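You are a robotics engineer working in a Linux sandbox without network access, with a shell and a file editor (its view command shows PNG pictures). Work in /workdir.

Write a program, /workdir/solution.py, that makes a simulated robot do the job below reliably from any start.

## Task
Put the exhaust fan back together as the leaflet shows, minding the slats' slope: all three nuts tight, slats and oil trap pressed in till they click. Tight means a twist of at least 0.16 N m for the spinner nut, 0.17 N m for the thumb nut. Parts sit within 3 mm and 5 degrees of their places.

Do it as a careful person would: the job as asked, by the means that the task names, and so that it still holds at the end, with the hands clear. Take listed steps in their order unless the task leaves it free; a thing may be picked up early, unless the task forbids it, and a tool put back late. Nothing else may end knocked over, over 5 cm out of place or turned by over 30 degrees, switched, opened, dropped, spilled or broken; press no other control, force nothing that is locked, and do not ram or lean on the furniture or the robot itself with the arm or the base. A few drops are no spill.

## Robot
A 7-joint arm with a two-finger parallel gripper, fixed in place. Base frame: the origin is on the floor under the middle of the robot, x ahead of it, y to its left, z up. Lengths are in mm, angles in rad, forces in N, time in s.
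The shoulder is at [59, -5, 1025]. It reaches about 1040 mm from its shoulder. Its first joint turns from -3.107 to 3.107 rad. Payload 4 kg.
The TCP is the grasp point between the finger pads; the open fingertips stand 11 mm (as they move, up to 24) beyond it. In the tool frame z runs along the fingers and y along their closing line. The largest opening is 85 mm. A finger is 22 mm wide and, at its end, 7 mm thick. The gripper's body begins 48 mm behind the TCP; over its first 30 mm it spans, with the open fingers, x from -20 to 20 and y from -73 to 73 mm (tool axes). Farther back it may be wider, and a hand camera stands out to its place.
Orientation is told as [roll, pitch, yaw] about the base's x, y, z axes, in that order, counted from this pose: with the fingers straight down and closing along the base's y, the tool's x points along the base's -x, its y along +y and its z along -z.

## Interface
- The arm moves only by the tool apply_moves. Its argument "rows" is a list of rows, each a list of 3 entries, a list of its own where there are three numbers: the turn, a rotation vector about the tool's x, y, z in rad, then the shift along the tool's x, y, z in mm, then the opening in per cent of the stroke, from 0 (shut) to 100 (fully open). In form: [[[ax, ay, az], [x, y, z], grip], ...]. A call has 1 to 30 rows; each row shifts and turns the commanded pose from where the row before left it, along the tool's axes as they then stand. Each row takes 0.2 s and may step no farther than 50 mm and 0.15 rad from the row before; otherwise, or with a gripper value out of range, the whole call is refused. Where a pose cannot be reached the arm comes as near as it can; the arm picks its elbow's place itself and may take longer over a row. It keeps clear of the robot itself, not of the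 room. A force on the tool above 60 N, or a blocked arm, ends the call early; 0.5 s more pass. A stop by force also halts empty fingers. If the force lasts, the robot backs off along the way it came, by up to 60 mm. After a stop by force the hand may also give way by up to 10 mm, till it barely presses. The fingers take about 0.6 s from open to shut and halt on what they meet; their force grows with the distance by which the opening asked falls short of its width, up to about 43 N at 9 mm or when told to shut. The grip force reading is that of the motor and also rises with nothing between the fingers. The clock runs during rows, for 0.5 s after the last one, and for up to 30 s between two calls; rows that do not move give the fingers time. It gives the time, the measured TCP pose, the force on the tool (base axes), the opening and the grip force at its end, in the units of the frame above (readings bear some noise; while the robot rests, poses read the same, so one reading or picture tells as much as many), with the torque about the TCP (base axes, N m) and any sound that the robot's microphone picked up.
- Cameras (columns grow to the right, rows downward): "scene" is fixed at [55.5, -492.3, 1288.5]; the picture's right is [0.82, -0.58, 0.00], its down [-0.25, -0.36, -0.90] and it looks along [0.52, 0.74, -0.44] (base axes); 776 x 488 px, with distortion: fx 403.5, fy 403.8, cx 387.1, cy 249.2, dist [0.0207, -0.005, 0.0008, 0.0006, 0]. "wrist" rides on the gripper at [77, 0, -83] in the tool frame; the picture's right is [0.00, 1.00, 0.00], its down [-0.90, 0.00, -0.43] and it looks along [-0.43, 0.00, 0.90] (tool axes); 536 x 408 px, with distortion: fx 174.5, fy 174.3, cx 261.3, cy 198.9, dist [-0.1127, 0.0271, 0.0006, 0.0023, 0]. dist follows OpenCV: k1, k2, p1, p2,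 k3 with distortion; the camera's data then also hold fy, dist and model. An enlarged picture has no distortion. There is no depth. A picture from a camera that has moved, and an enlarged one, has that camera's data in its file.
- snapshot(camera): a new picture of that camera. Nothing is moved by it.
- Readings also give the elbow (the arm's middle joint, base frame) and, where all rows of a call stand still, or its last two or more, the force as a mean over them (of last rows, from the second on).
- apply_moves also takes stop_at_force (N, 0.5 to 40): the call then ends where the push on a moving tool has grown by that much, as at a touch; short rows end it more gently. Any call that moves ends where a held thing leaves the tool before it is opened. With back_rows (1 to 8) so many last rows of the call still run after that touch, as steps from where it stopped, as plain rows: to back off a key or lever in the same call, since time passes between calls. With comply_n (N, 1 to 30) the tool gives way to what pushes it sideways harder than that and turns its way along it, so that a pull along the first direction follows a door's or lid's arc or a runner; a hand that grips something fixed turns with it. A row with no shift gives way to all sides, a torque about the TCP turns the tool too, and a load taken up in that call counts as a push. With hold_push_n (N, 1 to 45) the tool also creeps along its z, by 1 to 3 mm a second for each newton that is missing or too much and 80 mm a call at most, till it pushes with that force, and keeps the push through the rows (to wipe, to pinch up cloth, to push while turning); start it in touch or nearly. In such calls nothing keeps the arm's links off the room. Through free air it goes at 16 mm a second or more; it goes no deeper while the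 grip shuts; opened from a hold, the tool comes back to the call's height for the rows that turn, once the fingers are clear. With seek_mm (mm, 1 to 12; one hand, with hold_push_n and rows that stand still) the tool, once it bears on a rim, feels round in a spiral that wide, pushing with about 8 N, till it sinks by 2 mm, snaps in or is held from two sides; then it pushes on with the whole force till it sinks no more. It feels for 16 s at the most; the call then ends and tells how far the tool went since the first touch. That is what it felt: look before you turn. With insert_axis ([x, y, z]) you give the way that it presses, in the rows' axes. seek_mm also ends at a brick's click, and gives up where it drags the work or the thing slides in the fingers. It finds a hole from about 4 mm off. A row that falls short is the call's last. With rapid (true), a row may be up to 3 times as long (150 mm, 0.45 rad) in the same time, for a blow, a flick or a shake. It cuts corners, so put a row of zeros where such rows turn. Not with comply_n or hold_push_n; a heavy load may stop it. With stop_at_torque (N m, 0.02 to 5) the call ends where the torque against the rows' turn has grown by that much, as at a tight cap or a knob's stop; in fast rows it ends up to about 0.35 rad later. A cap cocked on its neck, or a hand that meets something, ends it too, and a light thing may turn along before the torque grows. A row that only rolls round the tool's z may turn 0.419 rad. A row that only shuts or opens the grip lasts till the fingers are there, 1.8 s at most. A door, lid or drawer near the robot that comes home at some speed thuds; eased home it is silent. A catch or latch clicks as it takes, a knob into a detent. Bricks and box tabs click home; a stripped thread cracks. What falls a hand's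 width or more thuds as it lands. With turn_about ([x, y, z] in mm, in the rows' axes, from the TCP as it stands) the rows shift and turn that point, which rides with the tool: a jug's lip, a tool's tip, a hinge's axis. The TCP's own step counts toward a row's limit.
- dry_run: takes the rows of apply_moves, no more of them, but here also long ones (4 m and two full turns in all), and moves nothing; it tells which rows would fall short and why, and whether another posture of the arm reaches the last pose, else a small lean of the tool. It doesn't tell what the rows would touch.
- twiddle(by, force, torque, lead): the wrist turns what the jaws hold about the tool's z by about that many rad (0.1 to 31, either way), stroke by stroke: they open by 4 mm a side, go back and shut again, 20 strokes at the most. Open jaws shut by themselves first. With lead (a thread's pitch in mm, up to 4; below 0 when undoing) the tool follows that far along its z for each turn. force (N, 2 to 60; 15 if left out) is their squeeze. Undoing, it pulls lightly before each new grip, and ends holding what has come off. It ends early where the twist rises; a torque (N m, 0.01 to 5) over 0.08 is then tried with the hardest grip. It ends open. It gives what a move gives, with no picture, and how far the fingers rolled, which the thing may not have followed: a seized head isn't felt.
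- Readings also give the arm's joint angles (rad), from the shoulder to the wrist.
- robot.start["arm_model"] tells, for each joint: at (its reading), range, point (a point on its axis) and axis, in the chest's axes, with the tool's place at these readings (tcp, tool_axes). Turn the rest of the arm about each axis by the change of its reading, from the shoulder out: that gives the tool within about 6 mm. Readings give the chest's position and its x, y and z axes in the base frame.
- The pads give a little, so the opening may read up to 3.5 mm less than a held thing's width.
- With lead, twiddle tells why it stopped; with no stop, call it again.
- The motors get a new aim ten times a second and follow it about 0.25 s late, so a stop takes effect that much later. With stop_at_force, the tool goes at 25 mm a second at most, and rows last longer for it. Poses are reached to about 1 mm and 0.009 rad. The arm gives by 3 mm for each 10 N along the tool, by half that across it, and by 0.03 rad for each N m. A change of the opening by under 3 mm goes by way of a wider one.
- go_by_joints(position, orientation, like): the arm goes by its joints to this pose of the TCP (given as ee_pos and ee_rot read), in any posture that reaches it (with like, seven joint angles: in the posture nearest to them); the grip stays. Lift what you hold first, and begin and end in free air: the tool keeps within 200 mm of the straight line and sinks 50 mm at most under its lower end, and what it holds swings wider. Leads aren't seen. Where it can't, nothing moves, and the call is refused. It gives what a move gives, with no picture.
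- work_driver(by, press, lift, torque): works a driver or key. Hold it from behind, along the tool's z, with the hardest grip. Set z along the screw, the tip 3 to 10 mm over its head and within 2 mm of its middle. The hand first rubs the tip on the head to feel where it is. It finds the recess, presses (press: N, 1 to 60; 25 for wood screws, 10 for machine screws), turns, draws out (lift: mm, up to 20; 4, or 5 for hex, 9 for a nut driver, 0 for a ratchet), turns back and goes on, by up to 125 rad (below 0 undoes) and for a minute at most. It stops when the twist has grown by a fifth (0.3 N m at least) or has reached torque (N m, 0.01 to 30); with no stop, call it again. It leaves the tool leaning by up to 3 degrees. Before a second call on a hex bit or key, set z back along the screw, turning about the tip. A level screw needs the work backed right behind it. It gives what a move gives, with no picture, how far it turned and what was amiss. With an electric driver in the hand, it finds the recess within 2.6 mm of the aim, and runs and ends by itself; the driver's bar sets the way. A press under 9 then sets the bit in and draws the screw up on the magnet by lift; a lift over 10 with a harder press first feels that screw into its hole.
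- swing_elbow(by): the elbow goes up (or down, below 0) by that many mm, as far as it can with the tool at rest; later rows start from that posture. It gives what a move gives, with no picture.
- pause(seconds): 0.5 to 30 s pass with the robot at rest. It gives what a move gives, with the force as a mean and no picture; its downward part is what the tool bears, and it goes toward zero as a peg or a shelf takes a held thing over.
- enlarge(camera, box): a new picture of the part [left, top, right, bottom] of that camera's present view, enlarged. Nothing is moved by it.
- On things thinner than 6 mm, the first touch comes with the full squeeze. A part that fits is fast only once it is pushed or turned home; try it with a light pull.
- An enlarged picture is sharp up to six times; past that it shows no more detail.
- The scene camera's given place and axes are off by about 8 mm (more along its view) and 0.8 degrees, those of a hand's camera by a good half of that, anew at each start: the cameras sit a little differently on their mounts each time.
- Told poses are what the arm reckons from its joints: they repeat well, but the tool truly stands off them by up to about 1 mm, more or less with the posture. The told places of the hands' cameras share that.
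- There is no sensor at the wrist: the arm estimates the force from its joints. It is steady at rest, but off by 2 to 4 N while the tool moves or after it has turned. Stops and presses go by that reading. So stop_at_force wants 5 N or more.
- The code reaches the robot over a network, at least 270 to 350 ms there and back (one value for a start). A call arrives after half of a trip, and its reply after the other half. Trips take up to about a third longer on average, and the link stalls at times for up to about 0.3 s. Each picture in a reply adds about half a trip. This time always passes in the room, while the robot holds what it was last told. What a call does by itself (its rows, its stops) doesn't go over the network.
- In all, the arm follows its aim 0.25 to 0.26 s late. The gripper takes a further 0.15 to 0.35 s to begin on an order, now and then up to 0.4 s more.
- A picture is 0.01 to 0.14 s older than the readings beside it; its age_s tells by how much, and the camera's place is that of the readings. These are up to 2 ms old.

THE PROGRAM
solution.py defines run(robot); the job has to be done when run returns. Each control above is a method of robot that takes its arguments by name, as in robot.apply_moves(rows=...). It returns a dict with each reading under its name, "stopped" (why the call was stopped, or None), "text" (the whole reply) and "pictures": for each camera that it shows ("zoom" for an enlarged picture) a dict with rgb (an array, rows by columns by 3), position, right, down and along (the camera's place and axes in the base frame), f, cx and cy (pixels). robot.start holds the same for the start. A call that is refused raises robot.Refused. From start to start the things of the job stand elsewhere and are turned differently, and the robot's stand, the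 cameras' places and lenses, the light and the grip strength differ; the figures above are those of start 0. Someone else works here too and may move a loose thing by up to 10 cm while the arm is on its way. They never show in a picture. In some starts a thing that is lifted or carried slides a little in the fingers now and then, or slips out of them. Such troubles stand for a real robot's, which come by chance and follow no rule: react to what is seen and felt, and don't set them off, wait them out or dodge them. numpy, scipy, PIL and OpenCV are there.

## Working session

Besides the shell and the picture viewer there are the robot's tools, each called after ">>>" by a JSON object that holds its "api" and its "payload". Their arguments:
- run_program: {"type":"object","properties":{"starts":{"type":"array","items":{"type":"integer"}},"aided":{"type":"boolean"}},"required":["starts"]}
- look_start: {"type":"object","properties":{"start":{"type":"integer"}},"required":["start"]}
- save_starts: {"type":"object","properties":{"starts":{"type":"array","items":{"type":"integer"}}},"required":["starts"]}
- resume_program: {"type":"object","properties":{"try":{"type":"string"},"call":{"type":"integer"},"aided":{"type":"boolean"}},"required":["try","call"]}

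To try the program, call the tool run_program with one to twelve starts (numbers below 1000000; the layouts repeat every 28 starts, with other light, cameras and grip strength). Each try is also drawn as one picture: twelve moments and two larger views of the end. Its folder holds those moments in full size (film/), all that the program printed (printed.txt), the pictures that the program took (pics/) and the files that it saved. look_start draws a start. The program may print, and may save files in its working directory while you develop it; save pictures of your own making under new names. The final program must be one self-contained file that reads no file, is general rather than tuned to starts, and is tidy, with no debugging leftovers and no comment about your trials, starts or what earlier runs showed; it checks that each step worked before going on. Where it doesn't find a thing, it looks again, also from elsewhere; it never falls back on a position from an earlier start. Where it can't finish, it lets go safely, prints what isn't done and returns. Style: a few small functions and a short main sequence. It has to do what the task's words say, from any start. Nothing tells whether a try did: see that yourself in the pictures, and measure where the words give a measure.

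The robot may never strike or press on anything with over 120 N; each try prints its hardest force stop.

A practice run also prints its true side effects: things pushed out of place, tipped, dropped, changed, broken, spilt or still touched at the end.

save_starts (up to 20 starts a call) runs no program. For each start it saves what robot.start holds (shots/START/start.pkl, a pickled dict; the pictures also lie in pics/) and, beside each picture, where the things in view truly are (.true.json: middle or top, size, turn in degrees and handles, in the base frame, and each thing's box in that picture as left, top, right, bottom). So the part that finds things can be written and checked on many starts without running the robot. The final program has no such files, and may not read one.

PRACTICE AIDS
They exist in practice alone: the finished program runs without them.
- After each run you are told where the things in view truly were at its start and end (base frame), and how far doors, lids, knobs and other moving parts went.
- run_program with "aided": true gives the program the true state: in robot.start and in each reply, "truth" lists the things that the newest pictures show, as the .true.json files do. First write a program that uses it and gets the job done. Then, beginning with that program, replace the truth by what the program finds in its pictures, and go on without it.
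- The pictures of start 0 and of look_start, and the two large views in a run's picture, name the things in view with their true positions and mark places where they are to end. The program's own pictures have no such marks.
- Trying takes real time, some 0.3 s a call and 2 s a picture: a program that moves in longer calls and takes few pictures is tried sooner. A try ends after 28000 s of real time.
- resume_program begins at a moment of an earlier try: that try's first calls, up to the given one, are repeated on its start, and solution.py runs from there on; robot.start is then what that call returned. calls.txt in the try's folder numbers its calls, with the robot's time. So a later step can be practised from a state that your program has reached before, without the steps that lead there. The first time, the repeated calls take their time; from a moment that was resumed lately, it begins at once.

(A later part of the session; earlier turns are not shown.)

>>> {"api": "run_program", "payload": {"starts": [224,225,226,227,228,229,230,231,232,233,234,235]}}

```text
start 224: the program ran to its end; ended at 1591 s after 675 calls; force stops 0; side effects: none; picture: runs/038_start224/film.png
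truly, at the start (base frame, mm): fan housing middle [666.0, 169.0, 795.0], turned -98.0 degrees; shaft spacer middle [500.0, 616.0, 745.0], turned -166.0 degrees; fan rotor middle [748.0, -61.0, 757.0], turned -90.0 degrees; fibre washer middle [480.0, 523.0, 750.0], turned 142.0 degrees; louvre frame middle [682.0, 441.0, 752.0], turned -91.0 degrees; spinner nut middle [732.0, -268.0, 750.0], turned -45.0 degrees; thumb nut middle [468.0, 274.0, 747.0], turned -82.0 degrees; thumb nut middle [492.0, 90.0, 747.0], turned -78.0 degrees; louvre slat middle [550.0, -224.0, 761.0], turned -176.0 degrees; louvre slat middle [536.0, -100.0, 762.0], turned -90.0 degrees; louvre slat middle [573.0, -100.0, 762.0], turned -90.0 degrees; louvre slat middle [610.0, -100.0, 762.0], turned -90.0 degrees; louvre slat middle [647.0, -100.0, 762.0], turned -90.0 degrees; oil trap middle [800.0, -262.0, 762.0], turned -169.0 degrees; rotor tray middle [651.0, -100.0, 745.0], turned -90.0 degrees
truly, at the end (base frame, mm): fan housing middle [666.0, 169.0, 795.0], turned -99.0 degrees; fan rotor middle [683.0, 167.0, 797.0], turned -69.0 degrees; louvre frame middle [681.0, 167.0, 833.0], turned -99.0 degrees; spinner nut middle [681.0, 167.0, 825.0], turned -2.0 degrees; thumb nut middle [787.0, 243.0, 848.0], turned -118.0 degrees; thumb nut middle [760.0, 63.0, 848.0], turned -159.0 degrees; louvre slat middle [713.0, 162.0, 851.0], turned -99.0 degrees; louvre slat middle [618.0, 176.0, 851.0], turned -98.0 degrees; louvre slat middle [681.0, 167.0, 851.0], turned -99.0 degrees; louvre slat middle [650.0, 171.0, 851.0], turned -99.0 degrees; louvre slat middle [745.0, 157.0, 851.0], turned -99.0 degrees; oil trap middle [563.0, 185.0, 813.0], turned -99.0 degrees; rotor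 tray middle [651.0, -100.0, 745.0], turned -90.0 degrees
Trouble: the fingers missed the washer.
Trouble: the frame is no longer where it was.
The fan is together.

start 225: the program ran to its end; ended at 1631 s after 659 calls; force stops 0; side effects: none; picture: runs/038_start225/film.png
truly, at the start (base frame, mm): fan housing middle [683.0, -32.0, 795.0], turned -95.0 degrees; shaft spacer middle [573.0, 408.0, 745.0], turned 91.0 degrees; fan rotor middle [752.0, -270.0, 757.0], turned -90.0 degrees; fibre washer middle [452.0, 173.0, 742.0], turned 122.0 degrees; louvre frame middle [693.0, 233.0, 752.0], turned -89.0 degrees; spinner nut middle [762.0, -460.0, 750.0], turned 18.0 degrees; thumb nut middle [530.0, 459.0, 747.0], turned 85.0 degrees; thumb nut middle [508.0, 223.0, 751.0], turned 8.0 degrees; louvre slat middle [503.0, -310.0, 762.0], turned -90.0 degrees; louvre slat middle [485.0, -86.0, 758.0], turned 108.0 degrees; louvre slat middle [577.0, -310.0, 762.0], turned -90.0 degrees; louvre slat middle [614.0, -310.0, 762.0], turned -90.0 degrees; louvre slat middle [651.0, -310.0, 762.0], turned -90.0 degrees; oil trap middle [681.0, -481.0, 762.0], turned -43.0 degrees; frame tray middle [648.0, 233.0, 746.0], turned -89.0 degrees
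truly, at the end (base frame, mm): fan housing middle [683.0, -33.0, 795.0], turned -94.0 degrees; fan rotor middle [699.0, -34.0, 797.0], turned -72.0 degrees; louvre frame middle [697.0, -34.0, 833.0], turned -94.0 degrees; spinner nut middle [697.0, -34.0, 825.0], turned 101.0 degrees; thumb nut middle [784.0, -132.0, 848.0], turned 0.0 degrees; thumb nut middle [797.0, 50.0, 848.0], turned -35.0 degrees; louvre slat middle [633.0, -29.0, 851.0], turned -94.0 degrees; louvre slat middle [761.0, -39.0, 851.0], turned -94.0 degrees; louvre slat middle [665.0, -32.0, 851.0], turned -94.0 degrees; louvre slat middle [729.0, -37.0, 851.0], turned -94.0 degrees; louvre slat middle [697.0, -34.0, 851.0], turned -94.0 degrees; oil trap middle [578.0, -25.0, 813.0], turned -94.0 degrees; rotor tray middle [655.0, -310.0, 745.0], turned -90.0 degrees
Trouble: the frame is no longer where it was.
The fan is together.

start 226: the program ran to its end; ended at 1507 s after 628 calls; force stops 0; side effects: none; picture: runs/038_start226/film.png
truly, at the start (base frame, mm): fan housing middle [645.0, 254.0, 795.0], turned 91.0 degrees; shaft spacer middle [520.0, 742.0, 745.0], turned 166.0 degrees; fan rotor middle [702.0, 29.0, 757.0], turned -90.0 degrees; fibre washer middle [450.0, 371.0, 742.0], turned -152.0 degrees; louvre frame middle [647.0, 530.0, 752.0], turned -92.0 degrees; spinner nut middle [596.0, -161.0, 750.0], turned -58.0 degrees; thumb nut middle [429.0, 219.0, 747.0], turned -54.0 degrees; thumb nut middle [454.0, 303.0, 747.0], turned 94.0 degrees; louvre slat middle [416.0, 24.0, 760.0], turned 76.0 degrees; louvre slat middle [490.0, -10.0, 762.0], turned -90.0 degrees; louvre slat middle [527.0, -10.0, 762.0], turned -90.0 degrees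; louvre slat middle [564.0, -10.0, 762.0], turned -90.0 degrees; louvre slat middle [601.0, -10.0, 762.0], turned -90.0 degrees; oil trap middle [694.0, -218.0, 762.0], turned 77.0 degrees
truly, at the end (base frame, mm): fan housing middle [642.0, 253.0, 795.0], turned 90.0 degrees; fan rotor middle [629.0, 254.0, 797.0], turned -55.0 degrees; louvre frame middle [628.0, 253.0, 833.0], turned 90.0 degrees; spinner nut middle [628.0, 253.0, 825.0], turned 60.0 degrees; thumb nut middle [534.0, 345.0, 848.0], turned -107.0 degrees; thumb nut middle [533.0, 163.0, 848.0], turned -61.0 degrees; louvre slat middle [595.0, 253.0, 851.0], turned 90.0 degrees; louvre slat middle [564.0, 253.0, 851.0], turned 89.0 degrees; louvre slat middle [691.0, 253.0, 851.0], turned 89.0 degrees; louvre slat middle [659.0, 253.0, 851.0], turned 90.0 degrees; louvre slat middle [627.0, 253.0, 851.0], turned 90.0 degrees; oil trap middle [747.0, 253.0, 813.0], turned 89.0 degrees; rotor tray middle [605.0, -10.0, 745.0], turned -90.0 degrees; fan leaflet middle [973.0, 30.0, 873.0], turned -72.0 degrees
Trouble: the oil trap doesn't go in.
The fan is together.

start 227: the program ran to its end; ended at 1358 s after 595 calls; force stops 0; side effects: none; picture: runs/038_start227/film.png
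truly, at the start (base frame, mm): fan housing middle [619.0, 52.0, 795.0], turned -89.0 degrees; shaft spacer middle [566.0, 527.0, 745.0], turned 151.0 degrees; fan rotor middle [702.0, -170.0, 757.0], turned -90.0 degrees; fibre washer middle [508.0, 333.0, 751.0], turned -129.0 degrees; louvre frame middle [648.0, 322.0, 752.0], turned -89.0 degrees; spinner nut middle [796.0, -389.0, 750.0], turned -145.0 degrees; thumb nut middle [397.0, 394.0, 747.0], turned 26.0 degrees; thumb nut middle [783.0, 88.0, 747.0], turned -160.0 degrees; louvre slat middle [452.0, 40.0, 758.0], turned 94.0 degrees; louvre slat middle [490.0, -210.0, 762.0], turned -90.0 degrees; louvre slat middle [527.0, -210.0, 762.0], turned -90.0 degrees; louvre slat middle [564.0, -210.0, 762.0], turned -90.0 degrees; louvre slat middle [641.0, -355.0, 760.0], turned 95.0 degrees; oil trap middle [737.0, -295.0, 766.0], turned 157.0 degrees; rotor tray middle [605.0, -210.0, 745.0], turned -90.0 degrees
truly, at the end (base frame, mm): fan housing middle [610.0, 51.0, 795.0], turned -87.0 degrees; fan rotor middle [626.0, 52.0, 797.0], turned -66.0 degrees; louvre frame middle [624.0, 52.0, 833.0], turned -87.0 degrees; spinner nut middle [625.0, 52.0, 825.0], turned -14.0 degrees; thumb nut middle [714.0, 147.0, 848.0], turned -24.0 degrees; thumb nut middle [723.0, -34.0, 848.0], turned 165.0 degrees; louvre slat middle [688.0, 56.0, 851.0], turned -87.0 degrees; louvre slat middle [656.0, 54.0, 851.0], turned -87.0 degrees; louvre slat middle [592.0, 51.0, 851.0], turned -87.0 degrees; louvre slat middle [624.0, 52.0, 851.0], turned -87.0 degrees; louvre slat middle [560.0, 49.0, 851.0], turned -87.0 degrees; oil trap middle [505.0, 46.0, 813.0], turned -87.0 degrees; rotor tray middle [605.0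, -210.0, 745.0], turned -90.0 degrees
Trouble: the nut is not between the fingers.
The fan is together.

start 228: the program ran to its end; ended at 1524 s after 646 calls; force stops 0; side effects: none; picture: runs/038_start228/film.png
truly, at the start (base frame, mm): fan housing middle [619.0, 149.0, 795.0], turned -90.0 degrees; shaft spacer middle [634.0, 588.0, 745.0], turned -62.0 degrees; fan rotor middle [692.0, -80.0, 757.0], turned -91.0 degrees; fibre washer middle [430.0, 264.0, 742.0], turned 94.0 degrees; louvre frame middle [640.0, 440.0, 752.0], turned -90.0 degrees; spinner nut middle [664.0, -318.0, 750.0], turned 148.0 degrees; thumb nut middle [694.0, 293.0, 747.0], turned 84.0 degrees; thumb nut middle [446.0, 630.0, 747.0], turned -78.0 degrees; louvre slat middle [443.0, -117.0, 762.0], turned -91.0 degrees; louvre slat middle [480.0, -118.0, 762.0], turned -91.0 degrees; louvre slat middle [517.0, -118.0, 762.0], turned -91.0 degrees; louvre slat middle [554.0, -118.0, 762.0], turned -91.0 degrees; louvre slat middle [591.0, -119.0, 762.0], turned -91.0 degrees; oil trap middle [702.0, -219.0, 766.0], turned -132.0 degrees
truly, at the end (base frame, mm): fan housing middle [618.0, 151.0, 795.0], turned -91.0 degrees; fan rotor middle [635.0, 150.0, 797.0], turned -72.0 degrees; louvre frame middle [633.0, 151.0, 833.0], turned -91.0 degrees; spinner nut middle [633.0, 150.0, 825.0], turned -154.0 degrees; thumb nut middle [728.0, 240.0, 848.0], turned 163.0 degrees; thumb nut middle [726.0, 58.0, 848.0], turned 174.0 degrees; louvre slat middle [569.0, 152.0, 851.0], turned -91.0 degrees; louvre slat middle [697.0, 150.0, 851.0], turned -91.0 degrees; louvre slat middle [665.0, 150.0, 851.0], turned -91.0 degrees; louvre slat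 middle [601.0, 151.0, 851.0], turned -91.0 degrees; louvre slat middle [633.0, 151.0, 851.0], turned -91.0 degrees; oil trap middle [513.0, 152.0, 813.0], turned -91.0 degrees; rotor tray middle [595.0, -119.0, 745.0], turned -91.0 degrees
Trouble: the arm was held up: stopped in row 9: the held thing left the tool; the commanded pose is now the measured one.
The fan is together.

start 229: the program ran to its end; ended at 1466 s after 633 calls; force stops 0; side effects: none; picture: runs/038_start229/film.png
truly, at the start (base frame, mm): fan housing middle [696.0, 156.0, 795.0], turned 96.0 degrees; shaft spacer middle [477.0, 596.0, 745.0], turned 23.0 degrees; fan rotor middle [752.0, -70.0, 757.0], turned -90.0 degrees; fibre washer middle [514.0, 542.0, 750.0], turned -132.0 degrees; louvre frame middle [695.0, 435.0, 752.0], turned -87.0 degrees; spinner nut middle [809.0, -185.0, 754.0], turned 99.0 degrees; thumb nut middle [502.0, 154.0, 747.0], turned -18.0 degrees; thumb nut middle [612.0, 634.0, 747.0], turned 98.0 degrees; louvre slat middle [460.0, -21.0, 756.0], turned 100.0 degrees; louvre slat middle [540.0, -110.0, 762.0], turned -90.0 degrees; louvre slat middle [577.0, -110.0, 762.0], turned -90.0 degrees; louvre slat middle [614.0, -110.0, 762.0], turned -90.0 degrees; louvre slat middle [651.0, -110.0, 762.0], turned -90.0 degrees; oil trap middle [797.0, -292.0, 762.0], turned 42.0 degrees; rotor tray middle [655.0, -110.0, 745.0], turned -90.0 degrees
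truly, at the end (base frame, mm): fan housing middle [693.0, 155.0, 795.0], turned 93.0 degrees; fan rotor middle [681.0, 154.0, 797.0], turned -59.0 degrees; louvre frame middle [679.0, 154.0, 833.0], turned 94.0 degrees; spinner nut middle [679.0, 154.0, 825.0], turned 101.0 degrees; thumb nut middle [580.0, 239.0, 848.0], turned -100.0 degrees; thumb nut middle [590.0, 57.0, 848.0], turned 6.0 degrees; louvre slat middle [615.0, 150.0, 851.0], turned 94.0 degrees; louvre slat middle [647.0, 152.0, 851.0], turned 94.0 degrees; louvre slat middle [679.0, 154.0, 851.0], turned 94.0 degrees; louvre slat middle [711.0, 156.0, 851.0], turned 94.0 degrees; louvre slat middle [743.0, 158.0, 851.0], turned 94.0 degrees; oil trap middle [798.0, 161.0, 813.0], turned 94.0 degrees; rotor tray middle [655.0, -110.0, 745.0], turned -90.0 degrees; fan leaflet middle [993.0, -138.0, 873.0], turned -88.0 degrees
The fan is together.

start 230: the program ran to its end; ended at 1573 s after 644 calls; force stops 0; side effects: none; picture: runs/038_start230/film.png
truly, at the start (base frame, mm): fan housing middle [633.0, 150.0, 795.0], turned -88.0 degrees; shaft spacer middle [474.0, 441.0, 749.0], turned 69.0 degrees; fan rotor middle [702.0, -70.0, 757.0], turned -90.0 degrees; fibre washer middle [502.0, 308.0, 751.0], turned 120.0 degrees; louvre frame middle [640.0, 440.0, 752.0], turned -90.0 degrees; spinner nut middle [761.0, -204.0, 754.0], turned 17.0 degrees; thumb nut middle [411.0, 501.0, 747.0], turned -42.0 degrees; thumb nut middle [452.0, 175.0, 747.0], turned -43.0 degrees; louvre slat middle [712.0, -284.0, 758.0], turned 3.0 degrees; louvre slat middle [402.0, -108.0, 758.0], turned 97.0 degrees; louvre slat middle [504.0, -91.0, 762.0], turned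 78.0 degrees; louvre slat middle [564.0, -110.0, 762.0], turned -90.0 degrees; louvre slat middle [601.0, -110.0, 762.0], turned -90.0 degrees; oil trap middle [673.0, -197.0, 766.0], turned 0.0 degrees; rotor tray middle [605.0, -110.0, 745.0], turned -90.0 degrees; frame tray middle [595.0, 440.0, 746.0], turned -90.0 degrees
truly, at the end (base frame, mm): fan housing middle [633.0, 149.0, 795.0], turned -88.0 degrees; fan rotor middle [650.0, 150.0, 797.0], turned -68.0 degrees; louvre frame middle [648.0, 150.0, 833.0], turned -88.0 degrees; spinner nut middle [648.0, 150.0, 825.0], turned 38.0 degrees; thumb nut middle [744.0, 62.0, 848.0], turned 0.0 degrees; louvre slat middle [712.0, 152.0, 851.0], turned -88.0 degrees; louvre slat middle [680.0, 151.0, 851.0], turned -88.0 degrees; louvre slat middle [648.0, 150.0, 851.0], turned -88.0 degrees; louvre slat middle [584.0, 148.0, 851.0], turned -88.0 degrees; louvre slat middle [616.0, 149.0, 851.0], turned -88.0 degrees; oil trap middle [528.0, 146.0, 813.0], turned -88.0 degrees; rotor tray middle [605.0, -110.0, 745.0], turned -90.0 degrees
Trouble: the fingers don't get down round the spacer.
Trouble: the fingers don't get down round the spacer.
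Trouble: the frame is no longer where it was.
The fan is together.

start 231: the program ran to its end; ended at 1475 s after 611 calls; force stops 0; side effects: none; picture: runs/038_start231/film.png
truly, at the start (base frame, mm): fan housing middle [630.0, 207.0, 795.0], turned -88.0 degrees; shaft spacer middle [453.0, 267.0, 745.0], turned 110.0 degrees; fan rotor middle [702.0, -20.0, 757.0], turned -90.0 degrees; fibre washer middle [607.0, 357.0, 750.0], turned 87.0 degrees; louvre frame middle [640.0, 490.0, 752.0], turned -90.0 degrees; spinner nut middle [745.0, -147.0, 754.0], turned 90.0 degrees; thumb nut middle [411.0, 408.0, 747.0], turned 10.0 degrees; thumb nut middle [435.0, 142.0, 747.0], turned 82.0 degrees; louvre slat middle [434.0, -102.0, 760.0], turned -106.0 degrees; louvre slat middle [623.0, -216.0, 758.0], turned 176.0 degrees; louvre slat middle [527.0, -60.0, 762.0], turned -90.0 degrees; louvre slat middle [564.0, -60.0, 762.0], turned -90.0 degrees; louvre slat middle [601.0, -60.0, 762.0], turned -90.0 degrees; oil trap middle [673.0, -147.0, 766.0], turned 0.0 degrees; rotor tray middle [605.0, -60.0, 745.0], turned -90.0 degrees
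truly, at the end (base frame, mm): fan housing middle [630.0, 207.0, 795.0], turned -89.0 degrees; fan rotor middle [647.0, 207.0, 797.0], turned -77.0 degrees; louvre frame middle [645.0, 207.0, 833.0], turned -89.0 degrees; spinner nut middle [645.0, 207.0, 825.0], turned 112.0 degrees; thumb nut middle [741.0, 119.0, 848.0], turned 176.0 degrees; thumb nut middle [737.0, 301.0, 848.0], turned 75.0 degrees; louvre slat middle [709.0, 209.0, 851.0], turned -89.0 degrees; louvre slat middle [581.0, 206.0, 851.0], turned -89.0 degrees; louvre slat middle [677.0, 208.0, 851.0], turned -89.0 degrees; louvre slat middle [645.0, 207.0, 851.0], turned -89.0 degrees; louvre slat middle [613.0, 207.0, 851.0], turned -89.0 degrees; oil trap middle [525.0, 205.0, 813.0], turned -89.0 degrees; rotor tray middle [605.0, -60.0, 745.0], turned -90.0 degrees
The fan is together.

start 232: the program ran to its end; ended at 1628 s after 670 calls; force stops 0; side effects: none; picture: runs/038_start232/film.png
truly, at the start (base frame, mm): fan housing middle [672.0, 120.0, 795.0], turned -82.0 degrees; shaft spacer middle [472.0, 376.0, 749.0], turned -41.0 degrees; fan rotor middle [702.0, -120.0, 757.0], turned -90.0 degrees; fibre washer middle [436.0, 219.0, 742.0], turned -84.0 degrees; louvre frame middle [640.0, 390.0, 752.0], turned -90.0 degrees; spinner nut middle [709.0, -355.0, 750.0], turned 33.0 degrees; thumb nut middle [434.0, 90.0, 747.0], turned -31.0 degrees; thumb nut middle [503.0, 581.0, 747.0], turned 87.0 degrees; louvre slat middle [431.0, -212.0, 761.0], turned 87.0 degrees; louvre slat middle [490.0, -160.0, 762.0], turned -90.0 degrees; louvre slat middle [527.0, -160.0, 762.0], turned -90.0 degrees; louvre slat middle [564.0, -160.0, 762.0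], turned -90.0 degrees; louvre slat middle [601.0, -160.0, 762.0], turned -90.0 degrees; oil trap middle [645.0, -304.0, 762.0], turned 0.0 degrees; rotor tray middle [605.0, -160.0, 745.0], turned -90.0 degrees
truly, at the end (base frame, mm): fan housing middle [671.0, 120.0, 795.0], turned -83.0 degrees; fan rotor middle [688.0, 122.0, 797.0], turned -78.0 degrees; louvre frame middle [685.0, 122.0, 833.0], turned -82.0 degrees; spinner nut middle [686.0, 122.0, 825.0], turned 73.0 degrees; thumb nut middle [767.0, 224.0, 848.0], turned -126.0 degrees; thumb nut middle [790.0, 44.0, 848.0], turned 17.0 degrees; louvre slat middle [622.0, 113.0, 851.0], turned -83.0 degrees; louvre slat middle [685.0, 122.0, 851.0], turned -83.0 degrees; louvre slat middle [749.0, 130.0, 851.0], turned -82.0 degrees; louvre slat middle [654.0, 117.0, 851.0], turned -82.0 degrees; louvre slat middle [717.0, 126.0, 851.0], turned -82.0 degrees; oil trap middle [567.0, 107.0, 813.0], turned -82.0 degrees; rotor tray middle [605.0, -160.0, 745.0], turned -90.0 degrees
The fan is together.

start 233: the program ran to its end; ended at 1511 s after 617 calls; force stops 0; side effects: none; picture: runs/038_start233/film.png
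truly, at the start (base frame, mm): fan housing middle [611.0, 210.0, 795.0], turned -91.0 degrees; shaft spacer middle [512.0, 437.0, 749.0], turned -89.0 degrees; fan rotor middle [716.0, -75.0, 757.0], turned 175.0 degrees; fibre washer middle [478.0, 402.0, 746.0], turned -120.0 degrees; louvre frame middle [640.0, 490.0, 752.0], turned -90.0 degrees; spinner nut middle [757.0, -255.0, 750.0], turned -92.0 degrees; thumb nut middle [475.0, 651.0, 747.0], turned 122.0 degrees; thumb nut middle [445.0, 217.0, 747.0], turned 4.0 degrees; louvre slat middle [453.0, -60.0, 762.0], turned -90.0 degrees; louvre slat middle [403.0, -151.0, 758.0], turned -88.0 degrees; louvre slat middle [527.0, -60.0, 762.0], turned -90.0 degrees; louvre slat middle [564.0, -60.0, 762.0], turned -90.0 degrees; louvre slat middle [601.0, -60.0, 762.0], turned -90.0 degrees; oil trap middle [703.0, -229.0, 762.0], turned 103.0 degrees
truly, at the end (base frame, mm): fan housing middle [611.0, 210.0, 795.0], turned -92.0 degrees; fan rotor middle [625.0, 208.0, 797.0], turned -169.0 degrees; louvre frame middle [626.0, 209.0, 833.0], turned -92.0 degrees; spinner nut middle [625.0, 210.0, 825.0], turned -62.0 degrees; thumb nut middle [716.0, 116.0, 848.0], turned 46.0 degrees; thumb nut middle [722.0, 297.0, 848.0], turned -20.0 degrees; louvre slat middle [690.0, 207.0, 851.0], turned -92.0 degrees; louvre slat middle [658.0, 208.0, 851.0], turned -92.0 degrees; louvre slat middle [626.0, 209.0, 851.0], turned -92.0 degrees; louvre slat middle [594.0, 210.0, 851.0], turned -92.0 degrees; louvre slat middle [562.0, 211.0, 851.0], turned -92.0 degrees; oil trap middle [506.0, 213.0, 813.0], turned -92.0 degrees; rotor tray middle [605.0, -60.0, 745.0], turned -90.0 degrees
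The fan is together.

start 234: the program ran to its end; ended at 1371 s after 591 calls; force stops 0; side effects: none; picture: runs/038_start234/film.png
truly, at the start (base frame, mm): fan housing middle [572.0, 223.0, 795.0], turned -98.0 degrees; shaft spacer middle [442.0, 480.0, 749.0], turned -148.0 degrees; fan rotor middle [652.0, -20.0, 757.0], turned -90.0 degrees; fibre washer middle [347.0, 407.0, 742.0], turned -123.0 degrees; louvre frame middle [590.0, 490.0, 752.0], turned -90.0 degrees; spinner nut middle [710.0, -232.0, 750.0], turned -117.0 degrees; thumb nut middle [363.0, 517.0, 747.0], turned 105.0 degrees; thumb nut middle [406.0, 294.0, 747.0], turned -115.0 degrees; louvre slat middle [403.0, -60.0, 762.0], turned -90.0 degrees; louvre slat middle [354.0, 67.0, 758.0], turned 81.0 degrees; louvre slat middle [477.0, -60.0, 762.0], turned -90.0 degrees; louvre slat middle [514.0, -60.0, 762.0], turned -90.0 degrees; louvre slat middle [551.0, -60.0, 762.0], turned -90.0 degrees; oil trap middle [587.0, -238.0, 753.0], turned -153.0 degrees
truly, at the end (base frame, mm): fan housing middle [572.0, 223.0, 795.0], turned -98.0 degrees; fan rotor middle [588.0, 221.0, 797.0], turned -70.0 degrees; louvre frame middle [587.0, 222.0, 833.0], turned -98.0 degrees; spinner nut middle [586.0, 221.0, 825.0], turned -56.0 degrees; thumb nut middle [666.0, 118.0, 848.0], turned -90.0 degrees; thumb nut middle [692.0, 298.0, 848.0], turned 140.0 degrees; louvre slat middle [523.0, 231.0, 851.0], turned -98.0 degrees; louvre slat middle [555.0, 227.0, 851.0], turned -98.0 degrees; louvre slat middle [587.0, 222.0, 851.0], turned -98.0 degrees; louvre slat middle [618.0, 218.0, 851.0], turned -98.0 degrees; louvre slat middle [650.0, 213.0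, 851.0], turned -98.0 degrees; oil trap middle [468.0, 239.0, 813.0], turned -99.0 degrees; rotor tray middle [555.0, -60.0, 745.0], turned -90.0 degrees
The fan is together.

start 235: the program ran to its end; ended at 1350 s after 592 calls; force stops 0; side effects: none; picture: runs/038_start235/film.png
truly, at the start (base frame, mm): fan housing middle [555.0, 169.0, 795.0], turned -77.0 degrees; shaft spacer middle [392.0, 381.0, 745.0], turned 103.0 degrees; fan rotor middle [702.0, -70.0, 757.0], turned -90.0 degrees; fibre washer middle [596.0, 638.0, 742.0], turned -91.0 degrees; louvre frame middle [640.0, 440.0, 752.0], turned -90.0 degrees; spinner nut middle [683.0, -190.0, 754.0], turned -98.0 degrees; thumb nut middle [397.0, 567.0, 747.0], turned -173.0 degrees; thumb nut middle [742.0, 198.0, 747.0], turned 139.0 degrees; louvre slat middle [453.0, -110.0, 762.0], turned -90.0 degrees; louvre slat middle [490.0, -110.0, 762.0], turned -90.0 degrees; louvre slat middle [527.0, -110.0, 762.0], turned -90.0 degrees; louvre slat middle [564.0, -110.0, 762.0], turned -90.0 degrees; louvre slat middle [601.0, -110.0, 762.0], turned -90.0 degrees; oil trap middle [752.0, -280.0, 762.0], turned -61.0 degrees
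truly, at the end (base frame, mm): fan housing middle [555.0, 170.0, 795.0], turned -77.0 degrees; fan rotor middle [571.0, 173.0, 797.0], turned -78.0 degrees; louvre frame middle [570.0, 173.0, 833.0], turned -77.0 degrees; spinner nut middle [569.0, 173.0, 825.0], turned -79.0 degrees; thumb nut middle [641.0, 282.0, 848.0], turned 174.0 degrees; thumb nut middle [681.0, 105.0, 848.0], turned 107.0 degrees; louvre slat middle [570.0, 173.0, 851.0], turned -77.0 degrees; louvre slat middle [539.0, 166.0, 851.0], turned -77.0 degrees; louvre slat middle [632.0, 187.0, 851.0], turned -77.0 degrees; louvre slat middle [508.0, 159.0, 851.0], turned -77.0 degrees; louvre slat middle [601.0, 180.0, 851.0], turned -77.0 degrees; oil trap middle [453.0, 147.0, 813.0], turned -77.0 degrees; rotor tray middle [605.0, -110.0, 745.0], turned -90.0 degrees
Trouble: the arm was held up: stopped in row 3: the held thing left the tool; the commanded pose is now the measured one.
The fan is together.
```

```bash
cd /workdir && cmp solution.py dev/final_b.py && echo same && wc solution.py && ls runs | tail -20 && ls runs/038_start230 && cat runs/038_start230/printed.txt && ls runs/038_start230/film runs/038_start230/pics | tail -40
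```

```text
same
 1327  8598 66090 solution.py
030_start223
031_start222
032_start222
033_start222
034_start222
035_start222
036_start212
037_start212
038_start224
038_start225
038_start226
038_start227
038_start228
038_start229
038_start230
038_start231
038_start232
038_start233
038_start234
038_start235
calls.txt
film
film.png
pics
printed.txt
solution.py
Trouble: the fingers don't get down round the spacer.
Trouble: the fingers don't get down round the spacer.
Trouble: the frame is no longer where it was.
The fan is together.
641_zoom.json
641_zoom.png
643_zoom.json
643_zoom.png
647_zoom.json
647_zoom.png
650_zoom.json
650_zoom.png
651_zoom.json
651_zoom.png
660_zoom.json
660_zoom.png
662_zoom.json
662_zoom.png
664_zoom.json
664_zoom.png
666_zoom.json
666_zoom.png
668_zoom.json
668_zoom.png
670_zoom.json
670_zoom.png
672_zoom.json
672_zoom.png
676_zoom.json
676_zoom.png
679_zoom.json
679_zoom.png
680_zoom.json
680_zoom.png
681_zoom.json
681_zoom.png
693_zoom.json
693_zoom.png
696_zoom.json
696_zoom.png
698_zoom.json
698_zoom.png
700_zoom.json
700_zoom.png
```

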